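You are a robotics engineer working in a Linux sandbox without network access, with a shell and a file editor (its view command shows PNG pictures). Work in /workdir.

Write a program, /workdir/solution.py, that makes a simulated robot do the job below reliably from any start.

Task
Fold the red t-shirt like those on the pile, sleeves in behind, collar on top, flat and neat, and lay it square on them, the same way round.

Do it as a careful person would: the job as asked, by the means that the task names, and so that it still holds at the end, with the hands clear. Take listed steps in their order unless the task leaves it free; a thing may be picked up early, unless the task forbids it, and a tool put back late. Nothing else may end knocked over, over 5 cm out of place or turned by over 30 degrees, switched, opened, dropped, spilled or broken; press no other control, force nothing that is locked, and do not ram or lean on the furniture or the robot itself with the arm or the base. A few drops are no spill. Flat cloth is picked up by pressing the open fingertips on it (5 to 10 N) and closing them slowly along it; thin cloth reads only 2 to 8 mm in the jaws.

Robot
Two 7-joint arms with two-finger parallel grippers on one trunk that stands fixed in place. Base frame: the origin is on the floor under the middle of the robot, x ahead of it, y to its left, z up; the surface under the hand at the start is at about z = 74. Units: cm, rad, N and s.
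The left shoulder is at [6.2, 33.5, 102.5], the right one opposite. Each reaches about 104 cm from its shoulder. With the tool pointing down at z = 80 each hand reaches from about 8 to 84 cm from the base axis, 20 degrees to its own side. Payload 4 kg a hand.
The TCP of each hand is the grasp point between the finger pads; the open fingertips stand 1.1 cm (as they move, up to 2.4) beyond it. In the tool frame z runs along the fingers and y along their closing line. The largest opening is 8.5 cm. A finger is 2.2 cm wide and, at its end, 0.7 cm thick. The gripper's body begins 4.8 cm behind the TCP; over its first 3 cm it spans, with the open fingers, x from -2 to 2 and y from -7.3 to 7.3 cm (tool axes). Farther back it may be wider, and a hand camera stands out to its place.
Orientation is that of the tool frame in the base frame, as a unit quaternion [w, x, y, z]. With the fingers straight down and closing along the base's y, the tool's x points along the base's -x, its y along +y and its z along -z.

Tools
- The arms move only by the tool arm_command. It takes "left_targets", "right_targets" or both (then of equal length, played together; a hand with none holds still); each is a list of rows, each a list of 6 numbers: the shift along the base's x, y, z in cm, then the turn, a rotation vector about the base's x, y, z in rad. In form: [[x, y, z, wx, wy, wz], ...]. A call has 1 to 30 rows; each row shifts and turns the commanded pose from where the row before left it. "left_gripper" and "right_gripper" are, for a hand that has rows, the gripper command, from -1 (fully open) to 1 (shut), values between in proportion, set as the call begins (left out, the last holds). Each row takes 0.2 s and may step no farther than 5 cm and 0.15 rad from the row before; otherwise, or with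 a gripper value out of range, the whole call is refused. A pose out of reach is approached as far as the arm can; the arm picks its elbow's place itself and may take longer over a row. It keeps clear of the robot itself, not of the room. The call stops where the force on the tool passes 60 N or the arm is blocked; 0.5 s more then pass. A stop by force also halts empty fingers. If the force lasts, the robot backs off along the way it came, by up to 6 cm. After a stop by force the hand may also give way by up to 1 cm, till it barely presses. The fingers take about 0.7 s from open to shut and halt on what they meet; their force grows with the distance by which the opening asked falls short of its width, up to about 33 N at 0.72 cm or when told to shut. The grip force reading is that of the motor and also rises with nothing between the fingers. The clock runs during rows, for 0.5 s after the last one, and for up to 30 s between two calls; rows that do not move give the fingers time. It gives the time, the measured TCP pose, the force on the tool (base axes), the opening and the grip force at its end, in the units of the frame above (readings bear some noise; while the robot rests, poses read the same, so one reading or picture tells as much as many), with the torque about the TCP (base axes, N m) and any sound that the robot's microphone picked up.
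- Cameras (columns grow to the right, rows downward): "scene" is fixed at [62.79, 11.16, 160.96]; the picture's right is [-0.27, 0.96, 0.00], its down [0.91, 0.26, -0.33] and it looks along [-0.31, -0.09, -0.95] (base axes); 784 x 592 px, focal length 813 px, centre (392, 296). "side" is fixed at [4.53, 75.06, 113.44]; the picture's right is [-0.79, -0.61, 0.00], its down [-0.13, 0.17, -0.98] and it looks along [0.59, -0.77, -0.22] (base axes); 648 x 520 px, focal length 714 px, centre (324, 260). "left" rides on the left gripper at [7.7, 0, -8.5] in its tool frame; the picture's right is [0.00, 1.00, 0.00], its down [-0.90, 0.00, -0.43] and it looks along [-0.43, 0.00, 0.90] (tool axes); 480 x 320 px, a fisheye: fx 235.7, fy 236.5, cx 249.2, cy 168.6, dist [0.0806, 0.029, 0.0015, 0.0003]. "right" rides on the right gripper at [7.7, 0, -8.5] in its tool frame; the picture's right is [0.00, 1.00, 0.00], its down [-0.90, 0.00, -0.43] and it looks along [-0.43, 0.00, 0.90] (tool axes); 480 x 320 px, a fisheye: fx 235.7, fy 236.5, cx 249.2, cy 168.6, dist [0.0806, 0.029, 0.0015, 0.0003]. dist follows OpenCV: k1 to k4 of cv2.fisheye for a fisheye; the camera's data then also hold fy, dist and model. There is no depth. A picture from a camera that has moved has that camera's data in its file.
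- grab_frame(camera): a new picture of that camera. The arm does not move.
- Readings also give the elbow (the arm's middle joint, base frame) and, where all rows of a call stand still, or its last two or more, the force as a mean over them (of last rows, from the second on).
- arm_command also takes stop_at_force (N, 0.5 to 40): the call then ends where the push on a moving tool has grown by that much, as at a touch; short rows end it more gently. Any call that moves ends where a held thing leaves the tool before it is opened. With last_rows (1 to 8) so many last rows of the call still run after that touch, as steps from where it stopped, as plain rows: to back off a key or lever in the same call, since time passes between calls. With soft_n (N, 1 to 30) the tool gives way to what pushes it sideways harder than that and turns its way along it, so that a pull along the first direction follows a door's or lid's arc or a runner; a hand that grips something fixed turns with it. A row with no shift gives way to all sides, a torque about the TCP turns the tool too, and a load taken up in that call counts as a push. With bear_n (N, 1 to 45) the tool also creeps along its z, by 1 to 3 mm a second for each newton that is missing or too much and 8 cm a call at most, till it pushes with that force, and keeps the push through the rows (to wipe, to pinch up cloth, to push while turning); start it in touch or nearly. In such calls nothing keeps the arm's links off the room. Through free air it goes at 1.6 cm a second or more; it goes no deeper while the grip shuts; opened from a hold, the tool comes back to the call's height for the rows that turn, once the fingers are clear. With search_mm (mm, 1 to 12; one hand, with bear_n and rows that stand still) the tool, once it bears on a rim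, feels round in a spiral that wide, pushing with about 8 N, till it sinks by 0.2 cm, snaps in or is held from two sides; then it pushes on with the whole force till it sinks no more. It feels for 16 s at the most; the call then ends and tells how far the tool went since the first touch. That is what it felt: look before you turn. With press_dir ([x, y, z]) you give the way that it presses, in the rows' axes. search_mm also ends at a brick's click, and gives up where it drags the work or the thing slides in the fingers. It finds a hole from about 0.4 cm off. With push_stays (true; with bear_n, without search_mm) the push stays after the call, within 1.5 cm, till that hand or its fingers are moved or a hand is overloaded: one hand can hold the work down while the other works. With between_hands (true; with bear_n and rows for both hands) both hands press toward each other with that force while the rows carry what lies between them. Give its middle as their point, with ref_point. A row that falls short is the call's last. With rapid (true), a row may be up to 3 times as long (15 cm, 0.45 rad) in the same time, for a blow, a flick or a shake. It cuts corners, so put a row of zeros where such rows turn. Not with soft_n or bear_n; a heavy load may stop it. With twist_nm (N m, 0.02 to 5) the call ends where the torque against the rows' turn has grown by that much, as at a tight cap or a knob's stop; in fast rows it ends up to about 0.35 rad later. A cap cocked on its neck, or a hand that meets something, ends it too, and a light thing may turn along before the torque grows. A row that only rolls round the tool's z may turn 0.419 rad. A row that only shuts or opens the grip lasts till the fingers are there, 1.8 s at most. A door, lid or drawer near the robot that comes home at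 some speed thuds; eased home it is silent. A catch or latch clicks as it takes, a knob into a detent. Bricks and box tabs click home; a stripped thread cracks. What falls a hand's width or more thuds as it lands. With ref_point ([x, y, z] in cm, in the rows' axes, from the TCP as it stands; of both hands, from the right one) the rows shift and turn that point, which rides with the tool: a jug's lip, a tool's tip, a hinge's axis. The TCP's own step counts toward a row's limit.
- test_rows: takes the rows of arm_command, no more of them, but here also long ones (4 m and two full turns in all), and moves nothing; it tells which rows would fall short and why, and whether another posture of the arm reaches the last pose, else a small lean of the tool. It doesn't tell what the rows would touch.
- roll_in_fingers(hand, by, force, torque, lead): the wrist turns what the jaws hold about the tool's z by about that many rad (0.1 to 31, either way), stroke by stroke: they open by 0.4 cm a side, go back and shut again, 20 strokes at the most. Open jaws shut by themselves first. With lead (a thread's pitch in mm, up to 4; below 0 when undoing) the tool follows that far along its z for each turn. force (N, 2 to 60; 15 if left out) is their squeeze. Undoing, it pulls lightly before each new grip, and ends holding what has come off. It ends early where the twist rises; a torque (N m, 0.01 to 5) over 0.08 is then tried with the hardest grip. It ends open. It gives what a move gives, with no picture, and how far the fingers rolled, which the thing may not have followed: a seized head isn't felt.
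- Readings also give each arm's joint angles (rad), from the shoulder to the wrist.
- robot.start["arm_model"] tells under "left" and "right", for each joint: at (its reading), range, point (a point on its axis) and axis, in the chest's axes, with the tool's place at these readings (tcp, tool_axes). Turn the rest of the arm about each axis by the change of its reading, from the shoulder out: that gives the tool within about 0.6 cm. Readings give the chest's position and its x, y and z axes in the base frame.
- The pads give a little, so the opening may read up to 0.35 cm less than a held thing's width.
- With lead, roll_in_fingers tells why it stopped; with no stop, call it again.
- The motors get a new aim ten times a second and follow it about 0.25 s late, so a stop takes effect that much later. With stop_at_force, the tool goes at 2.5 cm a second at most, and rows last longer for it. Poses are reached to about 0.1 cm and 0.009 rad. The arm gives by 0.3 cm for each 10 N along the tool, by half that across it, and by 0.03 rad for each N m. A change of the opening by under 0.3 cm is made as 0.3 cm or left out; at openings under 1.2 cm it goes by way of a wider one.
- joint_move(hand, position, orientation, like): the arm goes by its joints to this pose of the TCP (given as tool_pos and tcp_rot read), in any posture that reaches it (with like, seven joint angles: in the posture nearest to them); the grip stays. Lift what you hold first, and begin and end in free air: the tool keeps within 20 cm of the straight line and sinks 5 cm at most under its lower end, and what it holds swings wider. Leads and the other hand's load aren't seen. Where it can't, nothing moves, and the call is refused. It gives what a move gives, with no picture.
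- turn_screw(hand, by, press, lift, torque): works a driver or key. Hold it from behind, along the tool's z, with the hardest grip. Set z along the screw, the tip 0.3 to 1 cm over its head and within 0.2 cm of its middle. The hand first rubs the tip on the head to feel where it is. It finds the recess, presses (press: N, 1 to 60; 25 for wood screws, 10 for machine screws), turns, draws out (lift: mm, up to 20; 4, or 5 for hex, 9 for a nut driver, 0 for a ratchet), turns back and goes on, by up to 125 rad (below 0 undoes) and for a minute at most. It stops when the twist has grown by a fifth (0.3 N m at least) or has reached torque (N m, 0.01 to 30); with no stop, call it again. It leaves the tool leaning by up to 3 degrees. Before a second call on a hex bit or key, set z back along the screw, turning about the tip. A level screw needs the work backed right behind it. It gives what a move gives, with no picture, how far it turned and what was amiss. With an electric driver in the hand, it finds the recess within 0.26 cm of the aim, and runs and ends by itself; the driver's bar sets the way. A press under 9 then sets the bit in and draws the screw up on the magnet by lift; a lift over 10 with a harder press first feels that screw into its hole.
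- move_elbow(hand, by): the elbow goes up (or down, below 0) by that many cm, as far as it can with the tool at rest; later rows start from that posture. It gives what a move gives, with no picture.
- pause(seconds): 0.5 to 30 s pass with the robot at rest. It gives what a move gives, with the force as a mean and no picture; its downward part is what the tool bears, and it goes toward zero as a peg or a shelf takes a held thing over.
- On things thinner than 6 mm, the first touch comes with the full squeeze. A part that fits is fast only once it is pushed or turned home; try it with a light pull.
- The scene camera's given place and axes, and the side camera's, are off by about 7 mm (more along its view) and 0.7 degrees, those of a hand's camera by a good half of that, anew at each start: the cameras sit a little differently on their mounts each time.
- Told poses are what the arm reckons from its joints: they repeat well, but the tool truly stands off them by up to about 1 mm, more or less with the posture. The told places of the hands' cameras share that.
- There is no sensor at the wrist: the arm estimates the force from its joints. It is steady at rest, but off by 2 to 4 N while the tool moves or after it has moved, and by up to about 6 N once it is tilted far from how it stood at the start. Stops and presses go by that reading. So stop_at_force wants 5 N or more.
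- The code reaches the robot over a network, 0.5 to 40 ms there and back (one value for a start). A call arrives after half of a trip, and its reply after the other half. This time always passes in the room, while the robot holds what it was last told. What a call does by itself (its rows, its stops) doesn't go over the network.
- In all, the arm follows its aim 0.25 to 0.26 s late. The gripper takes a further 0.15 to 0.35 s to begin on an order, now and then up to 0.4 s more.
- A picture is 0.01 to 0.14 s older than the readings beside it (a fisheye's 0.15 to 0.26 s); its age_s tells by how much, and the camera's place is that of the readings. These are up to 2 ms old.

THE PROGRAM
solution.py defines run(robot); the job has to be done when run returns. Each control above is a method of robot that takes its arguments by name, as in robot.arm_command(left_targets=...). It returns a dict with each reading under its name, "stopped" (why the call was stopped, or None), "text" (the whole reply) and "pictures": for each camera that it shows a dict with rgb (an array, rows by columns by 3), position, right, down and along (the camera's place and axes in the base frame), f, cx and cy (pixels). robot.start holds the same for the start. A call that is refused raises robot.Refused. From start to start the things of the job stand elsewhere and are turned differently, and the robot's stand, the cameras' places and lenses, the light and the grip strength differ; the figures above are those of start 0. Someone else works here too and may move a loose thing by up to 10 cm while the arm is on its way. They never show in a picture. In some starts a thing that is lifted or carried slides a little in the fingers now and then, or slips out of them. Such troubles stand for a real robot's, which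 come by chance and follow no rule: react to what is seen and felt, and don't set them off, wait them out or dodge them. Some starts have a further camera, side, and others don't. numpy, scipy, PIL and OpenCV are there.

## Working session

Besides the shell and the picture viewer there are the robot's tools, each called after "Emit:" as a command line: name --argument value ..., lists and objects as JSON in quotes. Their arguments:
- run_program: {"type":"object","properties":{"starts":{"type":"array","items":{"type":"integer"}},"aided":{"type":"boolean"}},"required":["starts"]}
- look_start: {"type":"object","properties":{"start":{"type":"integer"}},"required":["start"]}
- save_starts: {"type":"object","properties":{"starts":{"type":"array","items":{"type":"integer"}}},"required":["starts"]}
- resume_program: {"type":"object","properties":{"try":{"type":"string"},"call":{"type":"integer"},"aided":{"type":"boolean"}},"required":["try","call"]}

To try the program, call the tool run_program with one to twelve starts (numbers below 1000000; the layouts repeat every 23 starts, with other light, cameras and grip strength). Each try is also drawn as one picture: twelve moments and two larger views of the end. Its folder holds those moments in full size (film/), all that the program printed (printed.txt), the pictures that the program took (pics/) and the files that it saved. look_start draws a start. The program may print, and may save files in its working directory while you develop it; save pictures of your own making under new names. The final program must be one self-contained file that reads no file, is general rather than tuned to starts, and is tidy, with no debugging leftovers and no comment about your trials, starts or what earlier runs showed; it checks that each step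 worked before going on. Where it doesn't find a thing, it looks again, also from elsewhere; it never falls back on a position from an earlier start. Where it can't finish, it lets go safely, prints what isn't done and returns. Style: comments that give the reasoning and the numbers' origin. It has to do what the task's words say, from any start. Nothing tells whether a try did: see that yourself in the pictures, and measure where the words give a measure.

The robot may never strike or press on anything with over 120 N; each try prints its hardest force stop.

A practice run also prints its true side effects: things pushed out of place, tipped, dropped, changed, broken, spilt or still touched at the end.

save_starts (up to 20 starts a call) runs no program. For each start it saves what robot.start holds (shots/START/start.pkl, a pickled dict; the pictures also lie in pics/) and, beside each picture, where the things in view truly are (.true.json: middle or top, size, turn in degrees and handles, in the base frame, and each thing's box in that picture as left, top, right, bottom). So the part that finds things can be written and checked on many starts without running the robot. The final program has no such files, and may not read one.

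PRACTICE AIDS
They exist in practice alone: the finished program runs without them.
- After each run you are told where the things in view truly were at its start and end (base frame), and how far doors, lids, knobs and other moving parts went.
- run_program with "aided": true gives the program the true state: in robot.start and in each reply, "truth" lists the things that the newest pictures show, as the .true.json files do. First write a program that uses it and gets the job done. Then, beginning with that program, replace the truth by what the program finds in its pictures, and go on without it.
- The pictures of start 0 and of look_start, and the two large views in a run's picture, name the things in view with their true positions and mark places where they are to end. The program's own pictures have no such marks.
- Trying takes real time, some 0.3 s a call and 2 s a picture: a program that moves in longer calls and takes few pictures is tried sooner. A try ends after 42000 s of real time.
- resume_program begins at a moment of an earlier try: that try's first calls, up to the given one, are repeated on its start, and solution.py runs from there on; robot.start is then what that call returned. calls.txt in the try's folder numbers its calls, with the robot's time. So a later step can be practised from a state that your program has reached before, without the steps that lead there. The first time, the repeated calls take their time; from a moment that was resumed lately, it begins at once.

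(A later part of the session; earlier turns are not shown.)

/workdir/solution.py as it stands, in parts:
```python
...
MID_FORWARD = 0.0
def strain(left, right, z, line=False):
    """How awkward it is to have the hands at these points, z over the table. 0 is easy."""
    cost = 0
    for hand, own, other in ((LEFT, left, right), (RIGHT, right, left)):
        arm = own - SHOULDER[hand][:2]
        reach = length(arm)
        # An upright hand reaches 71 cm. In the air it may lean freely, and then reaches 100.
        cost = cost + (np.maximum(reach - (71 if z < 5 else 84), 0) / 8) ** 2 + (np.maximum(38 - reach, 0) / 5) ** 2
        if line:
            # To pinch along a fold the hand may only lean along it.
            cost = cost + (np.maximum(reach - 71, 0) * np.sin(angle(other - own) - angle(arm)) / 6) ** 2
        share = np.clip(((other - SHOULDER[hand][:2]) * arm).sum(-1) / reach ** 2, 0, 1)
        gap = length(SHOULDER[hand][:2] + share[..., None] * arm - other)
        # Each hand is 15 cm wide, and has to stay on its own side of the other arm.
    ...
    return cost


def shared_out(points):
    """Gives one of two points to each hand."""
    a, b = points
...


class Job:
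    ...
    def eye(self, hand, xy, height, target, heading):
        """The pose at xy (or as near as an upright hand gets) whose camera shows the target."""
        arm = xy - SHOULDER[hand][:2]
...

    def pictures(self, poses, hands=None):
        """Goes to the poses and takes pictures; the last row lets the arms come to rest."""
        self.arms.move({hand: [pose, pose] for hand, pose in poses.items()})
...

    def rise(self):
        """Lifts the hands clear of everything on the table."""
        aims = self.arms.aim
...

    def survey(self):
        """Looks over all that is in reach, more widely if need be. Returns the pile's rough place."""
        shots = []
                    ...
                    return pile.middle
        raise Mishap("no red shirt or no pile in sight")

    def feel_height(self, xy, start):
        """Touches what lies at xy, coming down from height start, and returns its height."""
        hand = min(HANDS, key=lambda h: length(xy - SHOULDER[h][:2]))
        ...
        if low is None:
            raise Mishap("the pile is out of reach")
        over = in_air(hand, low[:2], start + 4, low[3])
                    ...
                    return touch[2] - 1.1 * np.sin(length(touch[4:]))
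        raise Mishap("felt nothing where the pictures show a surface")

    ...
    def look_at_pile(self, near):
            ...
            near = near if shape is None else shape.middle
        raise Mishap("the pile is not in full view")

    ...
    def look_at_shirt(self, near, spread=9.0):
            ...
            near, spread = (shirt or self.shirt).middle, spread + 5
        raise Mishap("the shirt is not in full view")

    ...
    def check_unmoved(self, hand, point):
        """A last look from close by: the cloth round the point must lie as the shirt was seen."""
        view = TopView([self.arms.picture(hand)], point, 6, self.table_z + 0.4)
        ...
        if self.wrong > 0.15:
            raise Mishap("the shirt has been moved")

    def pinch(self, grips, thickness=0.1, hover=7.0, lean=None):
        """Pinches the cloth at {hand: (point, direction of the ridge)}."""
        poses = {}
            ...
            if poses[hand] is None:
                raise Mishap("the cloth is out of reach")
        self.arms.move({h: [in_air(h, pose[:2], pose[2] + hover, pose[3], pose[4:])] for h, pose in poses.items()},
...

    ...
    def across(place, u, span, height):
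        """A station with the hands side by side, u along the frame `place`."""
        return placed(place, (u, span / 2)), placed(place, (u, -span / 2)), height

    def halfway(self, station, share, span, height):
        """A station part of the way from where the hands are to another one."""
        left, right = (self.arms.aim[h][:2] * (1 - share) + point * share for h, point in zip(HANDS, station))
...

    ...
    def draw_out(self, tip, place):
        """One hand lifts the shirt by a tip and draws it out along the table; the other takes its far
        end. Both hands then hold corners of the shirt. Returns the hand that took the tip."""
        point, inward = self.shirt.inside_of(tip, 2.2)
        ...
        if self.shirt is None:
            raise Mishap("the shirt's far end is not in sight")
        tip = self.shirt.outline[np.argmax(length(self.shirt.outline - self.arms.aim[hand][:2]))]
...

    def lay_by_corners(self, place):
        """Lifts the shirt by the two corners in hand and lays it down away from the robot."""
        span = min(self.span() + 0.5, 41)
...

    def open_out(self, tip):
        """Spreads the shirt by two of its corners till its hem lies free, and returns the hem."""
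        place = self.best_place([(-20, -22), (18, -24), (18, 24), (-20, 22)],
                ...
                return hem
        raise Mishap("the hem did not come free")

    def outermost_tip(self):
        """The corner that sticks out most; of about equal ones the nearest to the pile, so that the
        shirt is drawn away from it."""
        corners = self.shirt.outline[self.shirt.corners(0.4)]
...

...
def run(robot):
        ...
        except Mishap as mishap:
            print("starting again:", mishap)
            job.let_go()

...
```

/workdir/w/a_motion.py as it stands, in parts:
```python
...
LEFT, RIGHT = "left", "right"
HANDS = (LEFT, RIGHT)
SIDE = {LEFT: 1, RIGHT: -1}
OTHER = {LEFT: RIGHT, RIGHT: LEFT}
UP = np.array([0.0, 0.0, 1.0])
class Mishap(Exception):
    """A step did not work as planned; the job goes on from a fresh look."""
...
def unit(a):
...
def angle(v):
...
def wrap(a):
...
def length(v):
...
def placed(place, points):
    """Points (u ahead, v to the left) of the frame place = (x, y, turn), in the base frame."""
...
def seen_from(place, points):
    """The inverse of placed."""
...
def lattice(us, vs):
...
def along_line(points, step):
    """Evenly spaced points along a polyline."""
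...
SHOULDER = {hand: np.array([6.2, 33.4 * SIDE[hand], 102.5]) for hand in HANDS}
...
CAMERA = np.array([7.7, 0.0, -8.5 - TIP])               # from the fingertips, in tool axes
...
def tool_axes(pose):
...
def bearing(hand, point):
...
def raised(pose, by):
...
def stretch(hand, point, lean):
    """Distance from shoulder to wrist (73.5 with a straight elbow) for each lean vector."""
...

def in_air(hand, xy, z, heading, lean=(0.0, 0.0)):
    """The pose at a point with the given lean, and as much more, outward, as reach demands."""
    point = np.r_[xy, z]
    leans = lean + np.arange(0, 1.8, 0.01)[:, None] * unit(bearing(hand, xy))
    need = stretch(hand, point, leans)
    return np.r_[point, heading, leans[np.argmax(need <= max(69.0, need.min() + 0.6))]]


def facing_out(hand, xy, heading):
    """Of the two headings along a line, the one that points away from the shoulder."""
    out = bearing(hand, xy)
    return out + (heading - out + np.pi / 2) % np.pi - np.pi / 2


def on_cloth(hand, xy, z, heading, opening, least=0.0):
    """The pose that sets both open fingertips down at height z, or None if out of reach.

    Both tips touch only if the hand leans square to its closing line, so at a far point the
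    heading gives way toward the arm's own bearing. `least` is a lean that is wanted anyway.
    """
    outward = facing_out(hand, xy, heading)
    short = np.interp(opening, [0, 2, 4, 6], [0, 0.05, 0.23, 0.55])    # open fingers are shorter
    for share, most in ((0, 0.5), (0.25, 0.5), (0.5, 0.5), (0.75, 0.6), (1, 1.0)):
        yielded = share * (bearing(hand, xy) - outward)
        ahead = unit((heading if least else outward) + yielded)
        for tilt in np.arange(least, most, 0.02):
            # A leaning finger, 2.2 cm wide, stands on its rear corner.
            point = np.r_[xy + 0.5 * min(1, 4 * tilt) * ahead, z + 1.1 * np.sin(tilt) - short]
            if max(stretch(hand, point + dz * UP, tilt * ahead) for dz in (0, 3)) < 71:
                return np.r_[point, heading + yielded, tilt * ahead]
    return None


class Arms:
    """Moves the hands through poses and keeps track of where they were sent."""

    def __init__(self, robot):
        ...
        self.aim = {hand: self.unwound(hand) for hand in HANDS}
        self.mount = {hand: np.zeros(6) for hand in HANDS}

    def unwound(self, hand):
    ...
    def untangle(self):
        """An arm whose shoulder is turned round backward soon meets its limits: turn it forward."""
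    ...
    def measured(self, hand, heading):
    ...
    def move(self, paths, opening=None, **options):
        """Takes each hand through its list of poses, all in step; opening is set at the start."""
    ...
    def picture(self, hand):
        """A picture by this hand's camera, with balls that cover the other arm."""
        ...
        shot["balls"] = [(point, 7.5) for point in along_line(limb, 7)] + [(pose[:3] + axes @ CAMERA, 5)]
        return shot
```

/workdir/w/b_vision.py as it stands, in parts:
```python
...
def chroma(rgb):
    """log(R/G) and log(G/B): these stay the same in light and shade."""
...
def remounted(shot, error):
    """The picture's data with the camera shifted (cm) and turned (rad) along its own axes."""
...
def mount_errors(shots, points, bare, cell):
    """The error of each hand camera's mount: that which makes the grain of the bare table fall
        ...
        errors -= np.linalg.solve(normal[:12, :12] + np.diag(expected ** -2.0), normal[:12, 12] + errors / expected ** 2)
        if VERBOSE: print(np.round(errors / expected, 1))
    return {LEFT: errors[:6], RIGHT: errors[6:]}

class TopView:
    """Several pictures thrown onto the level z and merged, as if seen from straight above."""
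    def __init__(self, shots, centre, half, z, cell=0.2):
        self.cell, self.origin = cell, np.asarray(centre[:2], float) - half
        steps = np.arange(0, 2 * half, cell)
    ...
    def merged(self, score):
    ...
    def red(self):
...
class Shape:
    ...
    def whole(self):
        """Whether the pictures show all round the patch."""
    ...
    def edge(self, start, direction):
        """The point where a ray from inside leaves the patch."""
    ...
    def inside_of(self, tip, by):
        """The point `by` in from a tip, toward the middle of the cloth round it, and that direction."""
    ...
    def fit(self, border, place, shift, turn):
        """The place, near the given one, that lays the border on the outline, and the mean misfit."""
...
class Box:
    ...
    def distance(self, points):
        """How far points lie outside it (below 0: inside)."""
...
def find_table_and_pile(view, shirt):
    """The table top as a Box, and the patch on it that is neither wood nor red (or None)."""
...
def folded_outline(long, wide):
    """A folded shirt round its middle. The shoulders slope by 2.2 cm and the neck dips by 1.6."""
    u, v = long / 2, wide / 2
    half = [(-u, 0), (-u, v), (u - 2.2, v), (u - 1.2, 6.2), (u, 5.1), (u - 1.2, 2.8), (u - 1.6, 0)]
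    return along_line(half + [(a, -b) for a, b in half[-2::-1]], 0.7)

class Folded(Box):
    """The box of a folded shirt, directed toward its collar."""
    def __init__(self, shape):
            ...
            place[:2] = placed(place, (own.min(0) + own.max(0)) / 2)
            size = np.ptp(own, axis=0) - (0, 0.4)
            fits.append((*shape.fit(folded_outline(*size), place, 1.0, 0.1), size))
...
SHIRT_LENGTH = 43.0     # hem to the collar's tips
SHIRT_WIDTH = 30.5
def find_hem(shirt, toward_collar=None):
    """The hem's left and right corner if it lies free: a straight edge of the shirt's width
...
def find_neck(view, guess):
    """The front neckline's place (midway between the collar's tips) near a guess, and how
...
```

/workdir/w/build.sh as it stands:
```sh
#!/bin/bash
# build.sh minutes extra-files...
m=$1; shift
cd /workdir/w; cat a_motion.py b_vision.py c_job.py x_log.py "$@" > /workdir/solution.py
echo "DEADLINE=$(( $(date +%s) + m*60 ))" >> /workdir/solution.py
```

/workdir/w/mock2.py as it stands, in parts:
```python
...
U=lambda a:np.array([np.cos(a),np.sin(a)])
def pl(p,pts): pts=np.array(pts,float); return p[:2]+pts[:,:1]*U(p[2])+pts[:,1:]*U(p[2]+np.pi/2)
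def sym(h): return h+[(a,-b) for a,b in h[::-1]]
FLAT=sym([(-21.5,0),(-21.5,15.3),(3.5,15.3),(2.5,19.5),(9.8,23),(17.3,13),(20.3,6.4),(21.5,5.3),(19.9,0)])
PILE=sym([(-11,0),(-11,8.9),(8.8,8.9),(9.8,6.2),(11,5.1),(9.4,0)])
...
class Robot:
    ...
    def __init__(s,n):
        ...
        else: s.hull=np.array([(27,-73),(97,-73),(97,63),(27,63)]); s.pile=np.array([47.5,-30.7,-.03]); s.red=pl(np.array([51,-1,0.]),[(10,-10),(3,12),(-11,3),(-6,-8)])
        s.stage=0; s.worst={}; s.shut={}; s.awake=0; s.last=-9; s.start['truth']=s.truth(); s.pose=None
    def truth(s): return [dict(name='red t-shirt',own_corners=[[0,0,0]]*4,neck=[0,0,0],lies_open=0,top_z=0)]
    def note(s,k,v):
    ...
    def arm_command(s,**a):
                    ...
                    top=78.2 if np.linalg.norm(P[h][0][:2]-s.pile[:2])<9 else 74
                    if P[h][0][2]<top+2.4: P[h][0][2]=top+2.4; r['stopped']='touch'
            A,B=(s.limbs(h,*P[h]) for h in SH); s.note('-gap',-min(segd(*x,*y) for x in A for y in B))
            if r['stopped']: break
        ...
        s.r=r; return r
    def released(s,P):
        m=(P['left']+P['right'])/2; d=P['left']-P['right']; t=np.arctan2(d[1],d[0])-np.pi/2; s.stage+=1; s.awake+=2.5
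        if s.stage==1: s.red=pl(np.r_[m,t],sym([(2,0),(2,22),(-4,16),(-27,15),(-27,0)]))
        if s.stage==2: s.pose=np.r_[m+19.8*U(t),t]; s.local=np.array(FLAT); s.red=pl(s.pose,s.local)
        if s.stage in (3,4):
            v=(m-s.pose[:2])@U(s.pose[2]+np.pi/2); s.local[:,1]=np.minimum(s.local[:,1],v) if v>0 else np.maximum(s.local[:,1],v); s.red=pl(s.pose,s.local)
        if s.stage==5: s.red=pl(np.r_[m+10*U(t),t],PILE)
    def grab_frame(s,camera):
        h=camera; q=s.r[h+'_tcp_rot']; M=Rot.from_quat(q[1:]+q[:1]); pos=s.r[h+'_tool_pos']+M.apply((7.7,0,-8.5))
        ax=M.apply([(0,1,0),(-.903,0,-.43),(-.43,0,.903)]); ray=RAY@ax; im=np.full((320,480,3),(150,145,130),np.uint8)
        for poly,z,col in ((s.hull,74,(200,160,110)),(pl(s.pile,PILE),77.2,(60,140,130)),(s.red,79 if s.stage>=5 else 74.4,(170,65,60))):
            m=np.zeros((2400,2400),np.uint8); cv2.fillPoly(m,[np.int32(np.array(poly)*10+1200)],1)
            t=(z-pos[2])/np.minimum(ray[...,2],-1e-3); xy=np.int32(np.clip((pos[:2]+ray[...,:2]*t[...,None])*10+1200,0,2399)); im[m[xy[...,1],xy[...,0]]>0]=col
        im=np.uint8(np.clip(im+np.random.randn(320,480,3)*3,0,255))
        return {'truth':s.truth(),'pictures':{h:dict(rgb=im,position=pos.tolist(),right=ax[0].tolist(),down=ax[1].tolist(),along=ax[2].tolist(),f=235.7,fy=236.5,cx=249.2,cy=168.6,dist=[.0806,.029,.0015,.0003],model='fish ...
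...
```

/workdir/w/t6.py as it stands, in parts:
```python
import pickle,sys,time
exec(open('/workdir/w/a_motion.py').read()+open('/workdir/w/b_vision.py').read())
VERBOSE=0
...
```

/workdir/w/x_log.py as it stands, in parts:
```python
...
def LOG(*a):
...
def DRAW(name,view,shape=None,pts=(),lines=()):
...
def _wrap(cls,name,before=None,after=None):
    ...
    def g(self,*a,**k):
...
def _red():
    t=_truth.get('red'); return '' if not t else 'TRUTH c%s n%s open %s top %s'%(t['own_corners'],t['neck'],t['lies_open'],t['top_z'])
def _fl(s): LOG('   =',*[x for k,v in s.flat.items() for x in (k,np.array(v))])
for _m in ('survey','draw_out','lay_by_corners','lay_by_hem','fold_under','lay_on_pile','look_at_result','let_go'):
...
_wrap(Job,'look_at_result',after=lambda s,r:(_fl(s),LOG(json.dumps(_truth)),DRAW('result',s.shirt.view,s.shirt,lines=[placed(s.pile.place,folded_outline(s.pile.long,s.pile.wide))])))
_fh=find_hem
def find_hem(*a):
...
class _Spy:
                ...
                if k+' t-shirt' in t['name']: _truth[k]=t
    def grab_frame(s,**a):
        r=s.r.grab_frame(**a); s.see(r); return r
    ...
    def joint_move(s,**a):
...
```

View /tmp/s.png

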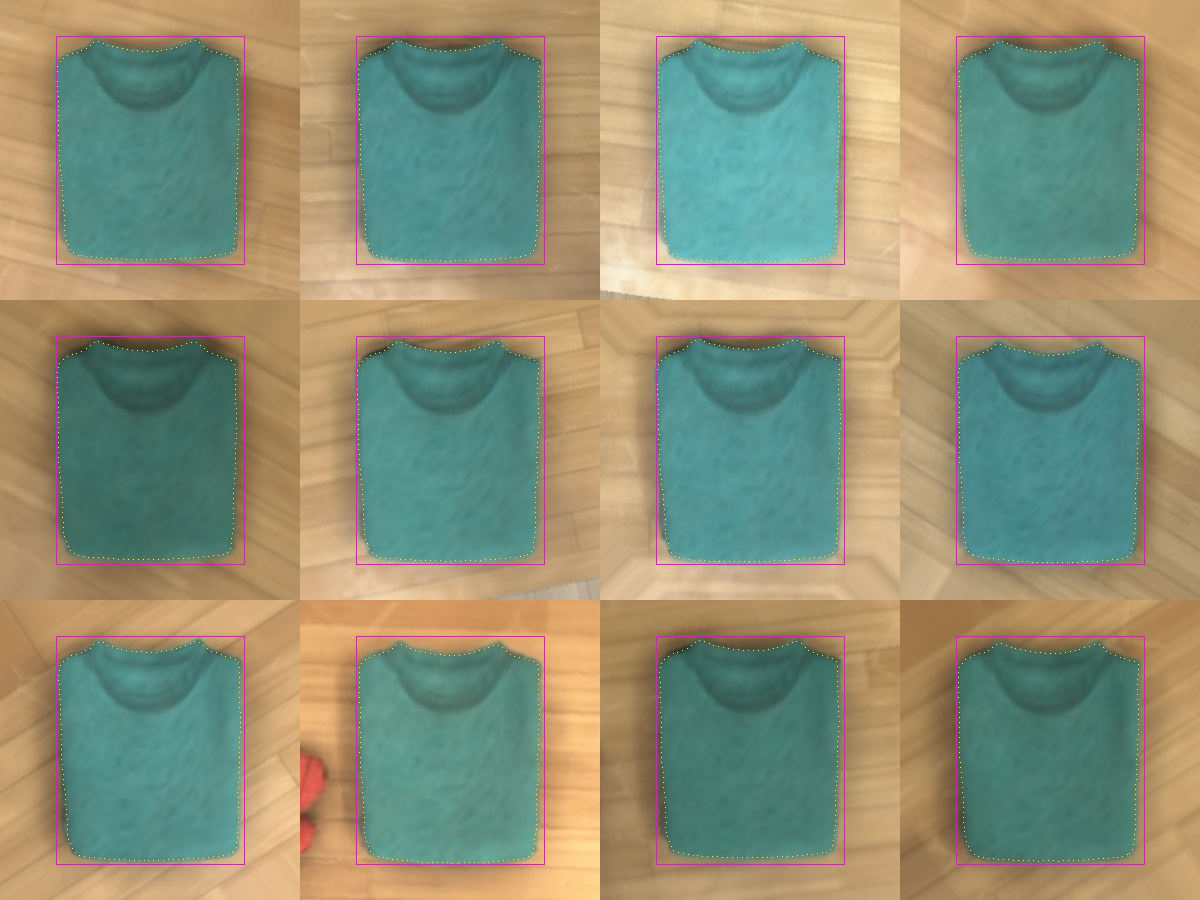

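```bash
cd /workdir; cp w/c_job.py w/old_c_job.py; python3 - <<'EOF'
p='w/a_motion.py'; s=open(p).read()
a=s.index('def in_air('); b=s.index('class Arms:')
s=s[:a]+'''def in_air(hand, xy, z, heading, lean=(0.0, 0.0)):
    """The pose at a point with the given lean, changed along the arm as little as reach allows."""
    point, extra = np.r_[xy, z], np.arange(-0.9, 1.8, 0.01)
    leans = lean + extra[:, None] * unit(bearing(hand, xy))
    need = stretch(hand, point, leans)
    beyond = np.maximum(need - max(69.0, need.min() + 0.6), 0) + np.maximum(33 - need, 0)
    return np.r_[point, heading, leans[np.argmin(beyond + np.abs(extra))]]


def facing_out(hand, xy, heading):
    """Of the two headings along a line, the one that points away from the shoulder."""
    out = bearing(hand, xy)
    return out + (heading - out + np.pi / 2) % np.pi - np.pi / 2


def on_cloth(hand, xy, z, heading, opening, roll=0.0):
    """The pose that sets the open fingertips down at height z, or None if out of reach.

    Both tips touch only if the hand leans square to its closing line, so at a far point the
    heading gives way toward the arm's own bearing. With a roll, the outer finger is the lower one.
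    """
    short = np.interp(opening, [0, 2, 4, 6], [0, 0.05, 0.23, 0.55])    # open fingers are shorter
    z += (opening / 2 + 0.35) * np.sin(roll) - short
    for share, most in ((0, 0.6), (0.25, 0.6), (0.5, 0.6), (0.75, 0.7), (1, 1.1)):
        turned = heading + share * (bearing(hand, xy) - heading)
        ahead, inward = unit(turned), unit(turned - SIDE[hand] * np.pi / 2)
        for tilt in np.arange(0, most, 0.02):
            # A leaning finger, 2.2 cm wide, stands on its rear corner.
            point = np.r_[xy + 0.5 * min(1, 4 * tilt) * ahead, z + 1.1 * np.sin(tilt)]
            lean = tilt * ahead + roll * inward
            if max(stretch(hand, point + dz * UP, lean) for dz in (0, 3)) < 71:
                return np.r_[point, turned, lean]
    return None


'''+s[b:]
s=s.replace('''        self.mount = {hand: np.zeros(6) for hand in HANDS}
''','''        self.mount = {hand: np.zeros(6) for hand in HANDS}
''')
s=s.replace('''        return shot
''','''        return remounted(shot, self.mount[hand])
''')
open(p,'w').write(s)

p='w/b_vision.py'; s=open(p).read()
s=s.replace("        if VERBOSE: print(np.round(errors / expected, 1))\n","")
s=s.replace('''    """A folded shirt round its middle. The shoulders slope by 2.2 cm and the neck dips by 1.6."""
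    u, v = long / 2, wide / 2
    half = [(-u, 0), (-u, v), (u - 2.2, v), (u - 1.2, 6.2), (u, 5.1), (u - 1.2, 2.8), (u - 1.6, 0)]
''','''    """A folded shirt round its middle. The shoulders slope by 2 cm and the neck dips by 1.1."""
    u, v = long / 2, wide / 2
    half = [(-u, 0), (0.5 - u, v - 1.2), (2 - u, v - 0.6), (u - 2, v), (u - 1, 6.2), (u, 5.1), (u - 0.8, 2.8), (u - 1.1, 0)]
''')
s=s.replace("size = np.ptp(own, axis=0) - (0, 0.4)","size = np.ptp(own, axis=0)")
open(p,'w').write(s)
EOF
python3 w/t7.py | cut -c1-60
cat > w/c_job.py <<'EOF'

# ---------------------------------------------------------------- the job

PINCH_OPENING = 3.2     # gathers a ridge 1.5 cm high, which is enough to carry the shirt
LOOK_HEIGHT = 38.0      # fingertips over the table; a picture then spans 42 cm of it
HALF = SHIRT_LENGTH / 2
DRAG = 8.0
LET_GO = 1.2
HEM_HEADING = 1
SECOND_LAY = 1
SIDE_HEADING = 0
FOLD_SHORT = 1.5
HALF_MODE = 'SO'
HALF_ARC = 9.0
EDGE_ROLL = 0.15
EDGE_OPENING = 4.0
EDGE_INSET = 1.2
EDGE_PRESS = 0.0
HANG_LEAN = 0.5
TOUCH_DOWN = -2.0


def strain(left, right, z):
    """How awkward it is to have the hands at these points, z over the table. 0 is easy."""
    cost = 0
    for hand, own, other in ((LEFT, left, right), (RIGHT, right, left)):
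        arm = own - SHOULDER[hand][:2]
        reach = length(arm)
        # An upright hand reaches 71 cm, a leaning one 95, and high up it must lean sooner.
        cost = cost + (np.maximum(reach - (74 if z < 5 else 80), 0) / 8) ** 2 + (np.maximum(34 - reach, 0) / 5) ** 2
        cost = cost + np.maximum(reach - 91, 0) ** 2
        share = np.clip(((other - SHOULDER[hand][:2]) * arm).sum(-1) / reach ** 2, 0, 1)
        gap = length(SHOULDER[hand][:2] + share[..., None] * arm - other)
        # Each hand is 15 cm wide, and has to stay on its own side of the other arm.
        crossed = (SIDE[hand] * wrap(bearing(hand, other) - angle(arm)) > 0) & (share < 1)
        gap = np.where(crossed, -gap, gap)
        cost = cost + (np.maximum(np.minimum(21, 0.9 * length(own - other)) - gap, 0) / 2.5) ** 2
    return cost


def shared_out(points):
    """Gives one of two points to each hand."""
    a, b = points
    return dict(zip(HANDS, (a, b) if strain(a, b, 0) <= strain(b, a, 0) else (b, a)))


def pair(u, v, height=0.0):
    """Both hands side by side."""
    return (u, v), (u, -v), height


class Job:
    def __init__(self, robot):
        self.arms = Arms(robot)
        self.table_z = 74.0
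        self.table = self.pile = self.pile_top = self.shirt = None

    # ------------------------------------------------------------ looking

    def parked(self, hand):
        return in_air(hand, SHOULDER[hand][:2] + (30, 0), self.table_z + 32, 0)

    def eye(self, hand, xy, height, target, heading):
        """The pose at xy (or as near as an upright hand gets) whose camera shows the target."""
        arm = xy - SHOULDER[hand][:2]
        arm = arm * np.clip(length(arm), 26, 88 - height) / length(arm)
        pose = np.r_[SHOULDER[hand][:2] + arm, self.table_z + height, heading, 0, 0]
        for _ in range(3):
            ray = np.r_[target, self.table_z] - pose[:3] - tool_axes(pose) @ CAMERA
            # The middle of what the fingers leave free lies 0.12 rad behind their own direction.
            pose[4:] = unit(angle(ray)) * np.arctan2(length(ray[:2]), -ray[2]) + 0.12 * unit(heading)
        return pose

    def pictures(self, poses, hands=None):
        """Goes to the poses and takes pictures; the last row lets the arms come to rest."""
        self.arms.move({hand: [pose, pose] for hand, pose in poses.items()})
        return [self.arms.picture(hand) for hand in hands or poses]

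    def rise(self):
        """Lifts the hands clear of everything on the table."""
        aims = self.arms.aim
        low = [hand for hand in HANDS if aims[hand][2] < self.table_z + 12]
        if low:
            self.arms.move({h: [in_air(h, aims[h][:2], self.table_z + 14, aims[h][3], aims[h][4:])] for h in low})

    def survey(self):
        """Looks over all that is in reach, more widely if need be. Returns the pile's rough place."""
        shots = []
        for spread in (0.0, 0.7, -0.5):
            for far in (-8, 22, 62):
                spots = {hand: np.array([38.0, 20 * SIDE[hand]]) for hand in HANDS}
                shots += self.pictures({h: self.eye(h, xy, LOOK_HEIGHT, xy + far * unit(spread * SIDE[h]), spread * SIDE[h])
                                        for h, xy in spots.items()})
            view = TopView(shots, (55, 0), 100, self.table_z, 0.5)
            shirt = view.red()
            if shirt is not None:
                self.table, pile = find_table_and_pile(view, shirt)
                if pile is not None:
                    self.shirt = shirt
                    return pile.middle
        raise Mishap("no red shirt or no pile in sight")

    def bare(self, points, pile):
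        """How far the points lie from all that is not bare table."""
        return np.min([-self.table.distance(points), -self.shirt.depth(points), length(points - pile) - 16], 0)

    def feel_height(self, xy, start):
        """Touches what lies at xy, coming down from height start, and returns its height."""
        hand = min(HANDS, key=lambda h: length(xy - SHOULDER[h][:2]))
        low = on_cloth(hand, xy, self.table_z, bearing(hand, xy), 0)
        if low is None:
            raise Mishap("the pile is out of reach")
        over = in_air(hand, low[:2], start + 4, low[3])
        low[4:] = over[4:]
        self.arms.move({hand: [over, raised(over, -4)], OTHER[hand]: [self.parked(OTHER[hand])] * 2}, opening=0)
        for _ in range(5):
            try:
                self.arms.move({hand: [raised(low, -2)]}, stop_at_force=7)
                break
            except Mishap:
                # The force reading is noisy. After a true touch the hand can't go 4 mm deeper.
                touch = self.arms.aim[hand]
                self.arms.move({hand: [raised(touch, -0.4)]})
                if self.arms.measured(hand, touch[3])[2] > touch[2] - 0.2:
                    self.arms.move({hand: [raised(touch, 3), in_air(hand, touch[:2], self.table_z + 18, touch[3])]},
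                                   opening=PINCH_OPENING)
                    return touch[2] - 1.1 * np.sin(length(touch[4:]))
        raise Mishap("felt nothing where the pictures show a surface")

    def calibrate(self, pile):
        """Finds how the hand cameras sit on their mounts, from pictures at three headings."""
        shots = []
        for heading, x in ((1.4, 54), (0, 46), (0, 68), (-1.4, 54)):
            shots += self.pictures({h: self.eye(h, np.array([50.0, 20 * SIDE[h]]), 32, np.array([x, 14 * SIDE[h]]), heading * SIDE[h])
                                    for h in HANDS})
        xy = lattice(np.arange(28, 90, 0.25), np.arange(-55, 55, 0.25))
        errors = mount_errors(shots, np.dstack([xy, np.full(xy.shape[:2], self.table_z)]), self.bare(xy, pile) > 4, 0.25)
        for hand in HANDS:
            self.arms.mount[hand] += errors[hand]

    def views_from_above(self, target, height):
        """Four pictures by the nearer hand, from two opposite sides."""
        hand = min(HANDS, key=lambda h: length(target - SHOULDER[h][:2]))
        out, shots = bearing(hand, target), []
        for heading in (out + 1.4, out - 1.4):
            for ahead in (-4, 4):
                xy = target + (ahead - 6) * unit(heading)
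                shots += self.pictures({hand: self.eye(hand, xy, height, target + ahead * unit(heading), heading),
                                        OTHER[hand]: self.parked(OTHER[hand])}, [hand])
        return shots

    def look_at_pile(self, near):
        for height in (29, 40):
            shots = self.views_from_above(near, height)
            # The top shirt's outline lies about 1 cm under its top.
            view = TopView(shots, near, 30, self.pile_top - 1)
            if self.pile is None:
                middle = length(view.xy - near) < 4
                self.pile_tint = np.median(np.vstack([chroma(rgb)[middle & (w > 0)] for rgb, w in view.layers]), 0)
            shape = view.shape(view.merged(self.like_pile) > 0.5, thinnest=0.6)
            if shape is not None and shape.whole():
                self.pile = Folded(shape)
                return
            near = near if shape is None else shape.middle
        raise Mishap("the pile is not in full view")

    def like_pile(self, rgb):
        return np.clip(1.5 - length(chroma(rgb) - self.pile_tint) / 0.28, 0, 1)

    def look_at_shirt(self, near, level=0.4, spread=9.0):
        """Both cameras look at the shirt till its whole outline, `level` over the table, is seen."""
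        self.rise()
        for attempt in range(3):
            spots = {h: near - 10 * unit(bearing(h, near)) + (0, 8 * SIDE[h]) for h in HANDS}
            shots = []
            for ahead in (spread, -spread):
                headings = {h: bearing(h, near) / 2 for h in HANDS}
                shots += self.pictures({h: self.eye(h, spots[h], LOOK_HEIGHT, near + ahead * unit(headings[h]), headings[h])
                                        for h in HANDS})
            shirt = TopView(shots, near, 40, self.table_z + level).red()
            if shirt is not None and shirt.whole():
                self.shirt = shirt
                return shirt
            if shirt is None:
                self.survey()
            near, spread = (shirt or self.shirt).middle, spread + 5
        raise Mishap("the shirt is not in full view")

    def get_bearings(self):
        self.arms.untangle()
        near = self.survey()
        spots = lattice(np.arange(30, 70, 2), np.arange(-50, 50, 2)).reshape(-1, 2)
        reach = np.min([length(spots - SHOULDER[hand][:2]) for hand in HANDS], 0)
        spot = spots[np.argmax(np.minimum(self.bare(spots, near), 12) - np.abs(reach - 50) / 10)]
        self.table_z = self.feel_height(spot, self.table_z + 4)
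        self.pile_top = self.feel_height(near, self.table_z + 12)
        self.calibrate(near)
        self.look_at_pile(near)

    # ------------------------------------------------------------ planning

    def wall_room(self, points):
        """How far the points lie from the table's far edge and its ends, where walls may stand."""
        own = seen_from(self.table.place, points)
        room = np.concatenate([(self.table.long / 2, self.table.wide / 2) - sign * own for sign in (1, -1)], -1)
        facing_robot = np.argmin(np.cos(self.table.place[2] + np.arange(4) * np.pi / 2))
        return np.delete(room, facing_robot, -1).min(-1)

    def best_place(self, cloth, grips, either=()):
        """Where to lay the shirt so that the outline `cloth` stays on bare table and the hands can
        be at all the grips (left point, right point, height); at `either` they may change places."""
        places = np.stack(np.meshgrid(np.arange(34, 86, 2.0), np.arange(-60, 61, 2.0), np.arange(-1.4, 1.41, 0.1)), -1).reshape(-1, 3)
        cost = 0.3 * np.abs(places[:, 2])
        outline = along_line(cloth + cloth[:1], 7)
        for point in np.vstack([outline, outline[::3] / 2, [(0, 0)]]):
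            spot = placed(places, point)
            room = np.minimum(-self.table.distance(spot), self.pile.distance(spot) - 1)
            cost += (np.maximum(5 - room, 0) / 2.5) ** 2 + 3 * np.maximum(1 - room, 0) ** 2
        for k, (left, right, z) in enumerate([*grips, *either]):
            a, b = placed(places, left), placed(places, right)
            cost += strain(a, b, z) if k < len(grips) else np.minimum(strain(a, b, z), strain(b, a, z))
            # The camera stands 10 cm out from the fingers.
            cost += sum(np.maximum(13 - self.wall_room(point), 0) ** 2 for point in (a, b))
        self.plan_cost = cost.min()
        return places[np.argmin(cost)]

    # ------------------------------------------------------------ handling cloth

    def check_unmoved(self, hand, point):
        """A last look from close by: the cloth round the point must lie as the shirt was seen."""
        view = TopView([self.arms.picture(hand)], point, 6, self.shirt.view.z)
        seen = (view.weight > 0) & (length(view.xy - point) < 5.5)
        depth = self.shirt.depth(view.xy)
        wrong = np.where(view.merged(redness) > 0.5, depth < -1.5, depth > 1.5)
        self.wrong = wrong[seen].sum() / max(seen.sum(), 1)
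        if self.wrong > 0.15:
            raise Mishap("the shirt has been moved")

    def pinch(self, grips, opening=None, roll=0.0, level=0.0, hover=7.0):
        """Pinches the cloth at {hand: (point, direction of the ridge)}."""
        poses, opening = {}, opening or PINCH_OPENING
        for hand, (xy, heading) in grips.items():
            poses[hand] = on_cloth(hand, xy, self.table_z + level, heading if roll else facing_out(hand, xy, heading), opening, roll)
            if poses[hand] is None:
                raise Mishap("the cloth is out of reach")
        self.arms.move({h: [in_air(h, pose[:2], pose[2] + hover, pose[3], pose[4:])] for h, pose in poses.items()}, opening=opening)
        for hand, (xy, _) in grips.items():
            self.check_unmoved(hand, xy)
        for deeper in (0.0, 0.15, 0.3):
            self.arms.move({h: [raised(pose, 2.5), raised(pose, 0.6), raised(pose, -deeper)] for h, pose in poses.items()})
            self.arms.move({h: [self.arms.aim[h]] for h in poses}, opening=0)
            poses = {h: pose for h, pose in poses.items() if not self.holds(h)}
            if not poses:
                return
            self.arms.move({h: [raised(pose, 2.5)] for h, pose in poses.items()}, opening=opening + 0.8)
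        raise Mishap("the fingers got no cloth")

    def holds(self, hand):
        return self.arms.opening(hand) > 0.03

    def check_held(self, hands):
        for hand in hands:
            if not self.holds(hand):
                raise Mishap("the %s hand lost the cloth" % hand)

    def carry(self, stations, pitch=0.0, roll=0.0):
        """Takes both hands through stations (left point, right point, height or heights over the table).
        The hands turn with the line between them, so the cloth is not twisted."""
        aims = self.arms.aim
        here = np.r_[aims[LEFT][:3], aims[RIGHT][:3]]
        line, turned = angle(here[:2] - here[3:5]), 0.0
        paths, pitches = {hand: [] for hand in HANDS}, np.broadcast_to(pitch, len(stations) + 1)
        for k, (left, right, height) in enumerate(stations):
            z = self.table_z + np.broadcast_to(height, 2)
            there = np.r_[left, z[0], right, z[1]]
            shares = np.linspace(0, 1, int(length((there - here).reshape(2, 3)).max() / 4.3) + 2)[1:]
            for share in shares:
                points = (here + share * (there - here)).reshape(2, 3)
                span = (1 - share) * length(here[:2] - here[3:5]) + share * length(left - right)
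                turned += wrap(angle(points[0] - points[1]) - line - turned)
                for hand, point in zip(HANDS, points):
                    outward = SIDE[hand] * unit(line + turned)
                    lean = np.interp(share, (0, 1), pitches[k:k + 2]) * unit(line + turned - np.pi / 2) - roll * outward
                    paths[hand].append(in_air(hand, points[:, :2].mean(0) + span / 2 * outward, point[2], aims[hand][3] + turned, lean))
            here = there
        for hand in HANDS:
            # A leaning hand's lower finger must not scrape when it opens.
            paths[hand][-1][2] += 1.2 * np.sin(length(paths[hand][-1][4:]))
        self.arms.move(paths)
        self.check_held(HANDS)

    def let_go(self, opening=None):
        aims = self.arms.aim
        ups = {h: (3, np.clip(self.table_z + 30 - aims[h][2], 3, 12)) for h in HANDS}
        self.arms.move({h: [aims[h]] + [in_air(h, aims[h][:2], aims[h][2] + up, aims[h][3], aims[h][4:]) for up in ups[h]]
                        for h in HANDS}, opening=(opening or PINCH_OPENING) + 0.5)

    def span(self):
        return length(self.arms.aim[LEFT][:3] - self.arms.aim[RIGHT][:3])

    @staticmethod
    def across(place, u, span, height):
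        """A station with the hands side by side, u along the frame `place`."""
        return placed(place, (u, span / 2)), placed(place, (u, -span / 2)), height

    def halfway(self, station, share, span, height):
        """A station part of the way from where the hands are to another one."""
        left, right = (self.arms.aim[h][:2] * (1 - share) + point * share for h, point in zip(HANDS, station))
        return self.across(np.r_[(left + right) / 2, angle(left - right) - np.pi / 2], 0, span, height)

    # ------------------------------------------------------------ opening the heap

    def draw_out(self, tip, place):
        """One hand lifts the shirt by a tip and draws it out along the table; the other takes its far
        end. Both hands then hold corners of the shirt. Returns the hand that took the tip."""
        point, inward = self.shirt.inside_of(tip, 2.2)
        hand = LEFT if on_cloth(LEFT, point, self.table_z, bearing(LEFT, point), PINCH_OPENING) is not None else RIGHT
        other, side = OTHER[hand], SIDE[hand]
        self.arms.move({other: [self.parked(other)]})
        self.pinch({hand: (point, inward)}, hover=11)
        # Hanging by a corner the shirt is up to 47 cm long.
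        stops = [(point, 22), (placed(place, (-6, -22 * side)), 47), (placed(place, (-6, 14 * side)), 10)]
        headings = np.linspace(self.arms.aim[hand][3], place[2], 3)
        path = [raised(self.arms.aim[hand], 3)] + [in_air(hand, xy, self.table_z + z, a) for (xy, z), a in zip(stops, headings)]
        self.arms.move({hand: path})
        end = placed(place, (-8, -17 * side))
        out = bearing(other, end)
        shots = self.pictures({hand: in_air(hand, placed(place, (-6, 21 * side)), self.table_z + 10, place[2]),
                               other: self.eye(other, end - 7 * unit(out), 24, end, out)}, [other])
        self.check_held([hand])
        shirt = TopView(shots, end, 26, self.table_z + 0.4).red()
        if shirt is None:
            raise Mishap("the shirt's far end is not in sight")
        self.shirt = shirt
        tip = shirt.outline[np.argmax(length(shirt.outline - self.arms.aim[hand][:2]))]
        self.pinch({other: shirt.inside_of(tip, 2.0)})
        return hand

    def lay_by_corners(self, place, way=1):
        """Lifts the shirt by the two corners in hand and lays it down away from the robot."""
        span = min(self.span() + 0.5, 41)
        top = self.across(place, -19 * way, span, 36)
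        self.carry([self.halfway(top, 0.3, span - 2, 18), top, self.across(place, 11 * way, span, 6), self.across(place, 16 * way, span, 1.5)])
        held = {hand: self.arms.aim[hand][:2] for hand in HANDS}
        self.let_go()
        self.look_at_shirt(place[:2])
        return held

    def open_out(self, tip):
        """Spreads the shirt by two of its corners till its hem lies free, and returns the hem."""
        place = self.best_place([(-19, -20), (18, -23), (19, 23), (-16, 20)],
                                [pair(16, 20), pair(-7, 17), pair(-19, 20, 36), ((15, 21), (-14, -10), 0)])
        anchor = self.draw_out(tip, place)
        way = 1
        for attempt in range(3):
            if attempt:
                # The second corner was no sleeve: try the one farthest from the first corner instead.
                corners = self.shirt.outline[self.shirt.corners()]
                fresh = corners[np.min([length(corners - point) for point in held.values()], 0) > 10]
                if not len(fresh):
                    break
                tips = {anchor: corners[np.argmin(length(corners - held[anchor]))],
                        OTHER[anchor]: fresh[np.argmax(length(fresh - held[anchor]))]}
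                if strain(tips[LEFT], tips[RIGHT], 0) > 40:
                    break
                way = SECOND_LAY
                place = self.best_place([(-16 * way, -16), (18 * way, -24), (18 * way, 24), (-16 * way, 19)],
                                        [pair(16 * way, 20), pair(-12 * way, 14), pair(-19 * way, 20, 36)])
                self.pinch({hand: self.shirt.inside_of(point, 2.0) for hand, point in tips.items()})
            held = self.lay_by_corners(place, way)
            hem = find_hem(self.shirt, place[2] + (way < 0) * np.pi)
            if hem is not None:
                return hem
        raise Mishap("the hem did not come free")

    def outermost_tip(self):
        """The corner that sticks out most; of about equal ones the nearest to the pile, so that the
        shirt is drawn away from it."""
        corners = self.shirt.outline[self.shirt.corners(0.4)]
        out = length(corners - self.shirt.middle)
        corners = corners[out > out.max() - 1.5]
        return corners[np.argmin(self.pile.distance(corners))]

    # ------------------------------------------------------------ laying flat
    # From here on the shirt's place is its middle, directed from the collar to the hem.

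    def lay_by_hem(self, hem):
        """Hangs the shirt by its hem and lays it away from the robot. Returns its place."""
        outline = [(HALF, 16), (0, 17), (-10, 24), (-HALF - DRAG / 2, 9)]
        side_folds = [((19.5, s * hem_v), (-10, s * sleeve_v), 0) for s in (1, -1) for hem_v, sleeve_v in ((13.5, 21), (5.5, -2))]
        place = self.best_place(outline + [(u, -v) for u, v in outline[::-1]],
                                [pair(20, 13.5), pair(-20 - DRAG, 13.5, 44), pair(-17, 8), pair(18, 8)], side_folds)
        along_hem = angle(hem[0] - hem[1])
        self.pinch({hand: (self.shirt.inside_of(corner, 2.4)[0], along_hem + np.pi / 2 * (1 - HEM_HEADING))
                    for hand, corner in shared_out(hem).items()})
        span = self.span() + np.clip((27 - self.span()) / 2, 0, 1)
        top = self.across(place, -20 - DRAG, span, 44)
        self.carry([self.halfway(top, 0.02, span - 0.5, 3), self.halfway(top, 0.5, span - 0.5, 30), top,
                    self.across(place, 16.5, span, 3.5), self.across(place, 20, span, LET_GO)])
        self.let_go()
        self.look_at_shirt(place[:2])
        return place

    def fitted(self, place, folded=(), line=None):
        """The shirt's place, from its hem, its neck and its sides; `folded` are the sides folded in."""
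        parts = []
        for side in (1, -1):
            wide = line if side in folded else SHIRT_WIDTH / 2
            own = [[(HALF, 0), (HALF, wide - 1)], [(1.2 - HALF, 6.4), (-HALF, 5.3), (1.1 - HALF, 0)]]
            if side not in folded:
                own += [[(HALF, wide), (-2, wide)], [(3.7 - HALF, 12), (1.2 - HALF, 6.4)]]
            elif len(folded) == 2:
                own += [[(HALF, wide), (3 - HALF, wide)]]
            parts += [along_line(np.array(part) * (1, side), 1.0) for part in own]
        return self.shirt.fit(np.vstack(parts), place, 6, 0.25)

    def edges_at(self, place, u):
        """How far the shirt reaches to the left and to the right of its axis, at u."""
        middle = placed(place, (u, 0))
        return np.array([length(self.shirt.edge(middle, unit(place[2] + s * np.pi / 2)) - middle) for s in (1, -1)])

    def shows_front(self, place):
        """How clearly a close look at the neck of this place shows the deep neckline of the front."""
        neck = placed(place, (3 - HALF, 0))
        hand = min(HANDS, key=lambda h: length(neck - SHOULDER[h][:2]))
        out = bearing(hand, neck)
        eye = self.eye(hand, neck - 7 * unit(out), 12, neck, out)
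        self.close = TopView(self.pictures({hand: eye, OTHER[hand]: self.parked(OTHER[hand])}, [hand]), neck, 13, self.table_z + 0.4, 0.1)
        return find_neck(self.close, np.r_[placed(place, (-HALF, 0)), place[2] + np.pi])[1]

    def lay_flat(self, hem):
        for _ in range(2):
            place, misfit = self.fitted(self.lay_by_hem(hem))
            own = seen_from(place, self.shirt.outline)
            widths = np.array([self.edges_at(place, u).sum() for u in (18, 12, 6, 0)])
            self.note(place=place, misfit=misfit, widths=widths, ends=(own[:, 0].min(), own[:, 0].max()),
                      sleeves=(own[:, 1].max(), own[:, 1].min()), front=self.shows_front(place))
            if widths.min() > 27 and misfit < 0.8:
                break
            hem = [self.shirt.outline[np.argmax(own @ (1, s))] for s in (1, -1)]
        return place

    def note(self, **what):
        pass

    # ------------------------------------------------------------ folding

    def fold_side(self, place, side, line):
        """Takes a hem corner and a sleeve's tip over the line, onto the shirt's back."""
        own = seen_from(place, self.shirt.outline)
        corner = self.shirt.outline[np.argmax(own @ (1, side))]
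        tip = self.shirt.outline[np.argmax(np.where(own[:, 0] < 0, own @ (-0.4, side), -99))]
        points = shared_out([self.shirt.inside_of(corner, 2.6)[0], self.shirt.inside_of(tip, 2.4)[0]])
        self.pinch({hand: (xy, place[2] + SIDE_HEADING * np.pi / 2) for hand, xy in points.items()})
        u, v = seen_from(place, [points[hand] for hand in HANDS]).T
        radius = np.abs(v) - line
        stations = []
        for turn in np.linspace(0, np.pi, 7)[1:]:
            out = line + radius * np.cos(turn) + FOLD_SHORT * turn / np.pi
            stations.append((*placed(place, np.c_[u, side * out]), LET_GO + 0.7 * radius * np.sin(turn)))
        self.carry(stations)
        self.let_go()

    def fold_sides(self, place):
        line, folded = self.pile.wide / 2, []
        for side in (1, -1):
            self.fold_side(place, side, line)
            folded.append(side)
            self.look_at_shirt(place[:2], level=0.7)
            place, misfit = self.fitted(place, folded, line)
            self.note(place=place, misfit=misfit, edges=[self.edges_at(place, u) for u in (19, 10, 0, -10, -17)])
        return place

    def pinch_edges(self, place, u):
        """Pinches all layers at both side edges: the outer fingers stand on the table beside them."""
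        reach = self.edges_at(place, u) - EDGE_INSET
        points = placed(place, [(u, reach[0]), (u, -reach[1])])
        self.pinch({hand: (xy, place[2]) for hand, xy in zip(HANDS, points)}, EDGE_OPENING, EDGE_ROLL, -EDGE_PRESS, hover=8)
        return np.r_[points.mean(0), place[2]]

    def fold_in_half(self, place):
        """Lays the shoulders on the hem. Returns the place of the folded shirt."""
        own, upper = seen_from(place, self.shirt.outline), self.pile.long
        collar, hem = own[:, 0].min(), self.shirt.edge(place[:2], unit(place[2]))
        hem = seen_from(place, hem)[0]
        if HALF_MODE == 'SO':
            held, travel = self.pinch_edges(place, collar + 4.5), 2 * (upper - 4.5) + 0.5
            middle = collar + 1.5 * upper + 1.5
        else:
            held, travel = self.pinch_edges(place, hem - 2.2), -2 * (hem - 2.2 - collar - upper) + 2
            middle = collar + upper / 2
        span = self.span()
        self.carry([self.across(held, travel * (1 - np.cos(a)) / 2, span, LET_GO + 0.8 * a / np.pi + HALF_ARC * np.sin(a))
                    for a in np.linspace(0, np.pi, 7)[1:]], roll=EDGE_ROLL)
        self.let_go(EDGE_OPENING)
        place = np.r_[placed(place, (middle, 0)), place[2]]
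        shirt = self.look_at_shirt(place[:2], level=1.2, spread=5)
        own = seen_from(place, shirt.outline)
        size = np.ptp(own, axis=0)
        place[:2] = placed(place, (own.min(0) + own.max(0)) / 2)
        place, misfit = shirt.fit(folded_outline(*size) * (1 if HALF_MODE == 'SO' else -1), place, 2, 0.15)
        self.note(place=place, misfit=misfit, size=size, edges=[self.edges_at(place, u) for u in (7, 0, -7)])
        return place

    def lay_on_pile(self, place):
        """Lifts the folded shirt by both shoulders, and lays it on the pile from its near edge on."""
        self.look_at_pile(self.pile.place[:2])
        own, way = seen_from(place, self.shirt.outline), 1 if HALF_MODE == 'SO' else -1
        long, pile, top = np.ptp(own[:, 0]), self.pile.place, self.pile_top - self.table_z
        hang = long - 4.8
        grip = hang - long / 2
        held = self.pinch_edges(place, (way * own[:, 0]).min() * way + way * hang)
        span, start = self.span(), TOUCH_DOWN - long / 2
        self.carry([self.across(held, -0.5 * way, span, 3), self.across(held, -0.3 * hang * way, span, 0.7 * hang),
                    self.across(held, -0.7 * hang * way, span, top + hang + 2.5), self.across(pile, start, span, top + hang + 2.5)],
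                   np.array([0, 0, 0.7, 1, 1]) * HANG_LEAN, EDGE_ROLL)
        self.note(hanging=1)
        self.carry([self.across(pile, start + 1, span, top + hang - 0.5), self.across(pile, start + 0.55 * hang, span, top + 0.6 * hang),
                    self.across(pile, grip - 3, span, top + 3.5), self.across(pile, grip, span, top + LET_GO)],
                   np.array([1, 1, 0.8, 0.4, 0.3]) * HANG_LEAN, EDGE_ROLL)
        self.note(down=1)
        self.let_go(EDGE_OPENING)

    def look_at_result(self):
        shots = self.views_from_above(self.pile.place[:2], 32)
        shape = TopView(shots, self.pile.place[:2], 30, self.pile_top + 0.8).red()
        if shape is not None:
            self.shirt = shape
            own = seen_from(self.pile.place, shape.outline)
            self.note(lo=own.min(0), hi=own.max(0), pile=(self.pile.long / 2, self.pile.wide / 2), area=shape.area)

    def attempt(self):
        self.look_at_shirt(self.shirt.middle)
        hem = find_hem(self.shirt)
        if hem is None or strain(*shared_out(hem).values(), 0) > 20:
            hem = self.open_out(self.outermost_tip())
        self.fold(hem)
        self.look_at_result()

    def fold(self, hem):
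        self.lay_on_pile(self.fold_in_half(self.fold_sides(self.lay_flat(hem))))


def run(robot):
    job = Job(robot)
    job.get_bearings()
    for _ in range(5):
        try:
            job.attempt()
            return
        except Mishap as mishap:
            print("starting again:", mishap)
            job.let_go()
EOF
python3 - <<'EOF'
p='/workdir/w/b_vision.py'; s=open(p).read()
s=s.replace("self.cell, self.origin = cell, np.asarray(centre[:2], float) - half","self.cell, self.z, self.origin = cell, z, np.asarray(centre[:2], float) - half")
open(p,'w').write(s)
p='/workdir/w/x_log.py'; s=open(p).read()
a=s.index("def _fl(s)"); b=s.index("_fh=find_hem")
s=s[:a]+'''def SCENE(s,name):
    for cam in ('scene','side'):
        if cam in s.arms.robot.start['pictures']:
            im=s.arms.robot.grab_frame(camera=cam)['pictures'][cam]['rgb']; _n[0]+=1; cv2.imwrite('d%02d_%s_%s.jpg'%(_n[0],name,cam),np.ascontiguousarray(im[...,2::-1]))
def _note(s,**k):
    LOG('   =',*[x for a,v in k.items() for x in (a,np.array(v))],_red())
    if 'front' in k: DRAW('neck',s.close)
    if 'hanging' in k or 'down' in k or 'size' in k or 'lo' in k or 'edges' in k: SCENE(s,next(iter(k)))
Job.note=_note
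for _m in ('survey','draw_out','lay_by_corners','lay_by_hem','fold_side','fold_in_half','lay_on_pile','look_at_result'):
    _wrap(Job,_m,before=(lambda m:lambda s,*a,**k:LOG('##',m,'t',s.arms.reading['time'],'real',round(time.time()-_t0)))(_m))
_wrap(Job,'survey',after=lambda s,r:DRAW('survey',s.shirt.view,[s.shirt],[r]))
_wrap(Job,'feel_height',after=lambda s,r,*a:LOG('height',r,a[0]))
_wrap(Job,'calibrate',after=lambda s,r,*a:LOG('mount',*[s.arms.mount[h]*[1,1,1,57,57,57] for h in HANDS]))
def _pile(s,r,*a):
    p=s.pile; t=_truth.get('teal'); DRAW('pile',p.shape.view,p.shape,lines=[placed(p.place,folded_outline(p.long,p.wide))])
    LOG('pile',p.place,p.long,p.wide,'misfit',p.misfit,'sure',p.sure,*(('err',seen_from(np.r_[t['centre'][:2],np.radians(t['yaw']+90)],p.place[:2]),np.degrees(wrap(p.place[2]-np.radians(t['yaw']+90)))) if t else ()))
_wrap(Job,'look_at_pile',after=_pile)
_wrap(Job,'look_at_shirt',after=lambda s,r,*a,**k:(DRAW('shirt',r.view,r),LOG('shirt area',r.area,_red())))
_wrap(Job,'best_place',after=lambda s,r,*a,**k:LOG('place',r,'cost',s.plan_cost))
_wrap(Job,'pinch',before=lambda s,g,*a,**k:(DRAW('pinch',s.shirt.view,s.shirt,[p for p,_ in g.values()]),LOG('pinch',*[x for h,(p,a) in g.items() for x in (h,p,a)],_red())),
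      after=lambda s,r,g,*a,**k:LOG('   got',*[(s.arms.opening(h),s.arms.reading[h+'_gripper_force']) for h in g]))
_wrap(Job,'check_unmoved',after=lambda s,r,*a:LOG('   unmoved',s.wrong))
_wrap(Job,'look_at_result',after=lambda s,r:(LOG(json.dumps(_truth)),DRAW('result',s.shirt.view,s.shirt,lines=[placed(s.pile.place,folded_outline(s.pile.long,s.pile.wide))])))
'''+s[b:]
open(p,'w').write(s)
EOF
cat > w/x_under.py <<'EOF'

# ======== variant II: face up, under-folds, waist lay
FOLD_LIFT=16.0; MID_FORWARD=0.0
def _under(self,hem):
    outline=[(-HALF,16),(0,17),(10,24),(HALF+DRAG/2,9)]
    place=self.best_place(outline+[(u,-v) for u,v in outline[::-1]],[pair(-20,13.5),pair(20+DRAG,13.5,42),pair(-1,8)],[((HALF-4,v),(1.5-HALF,v),0) for v in (9,-9)])
    along_hem=angle(hem[0]-hem[1])
    self.pinch({h:(self.shirt.inside_of(c,2.4)[0],along_hem+np.pi/2) for h,c in shared_out(hem).items()})
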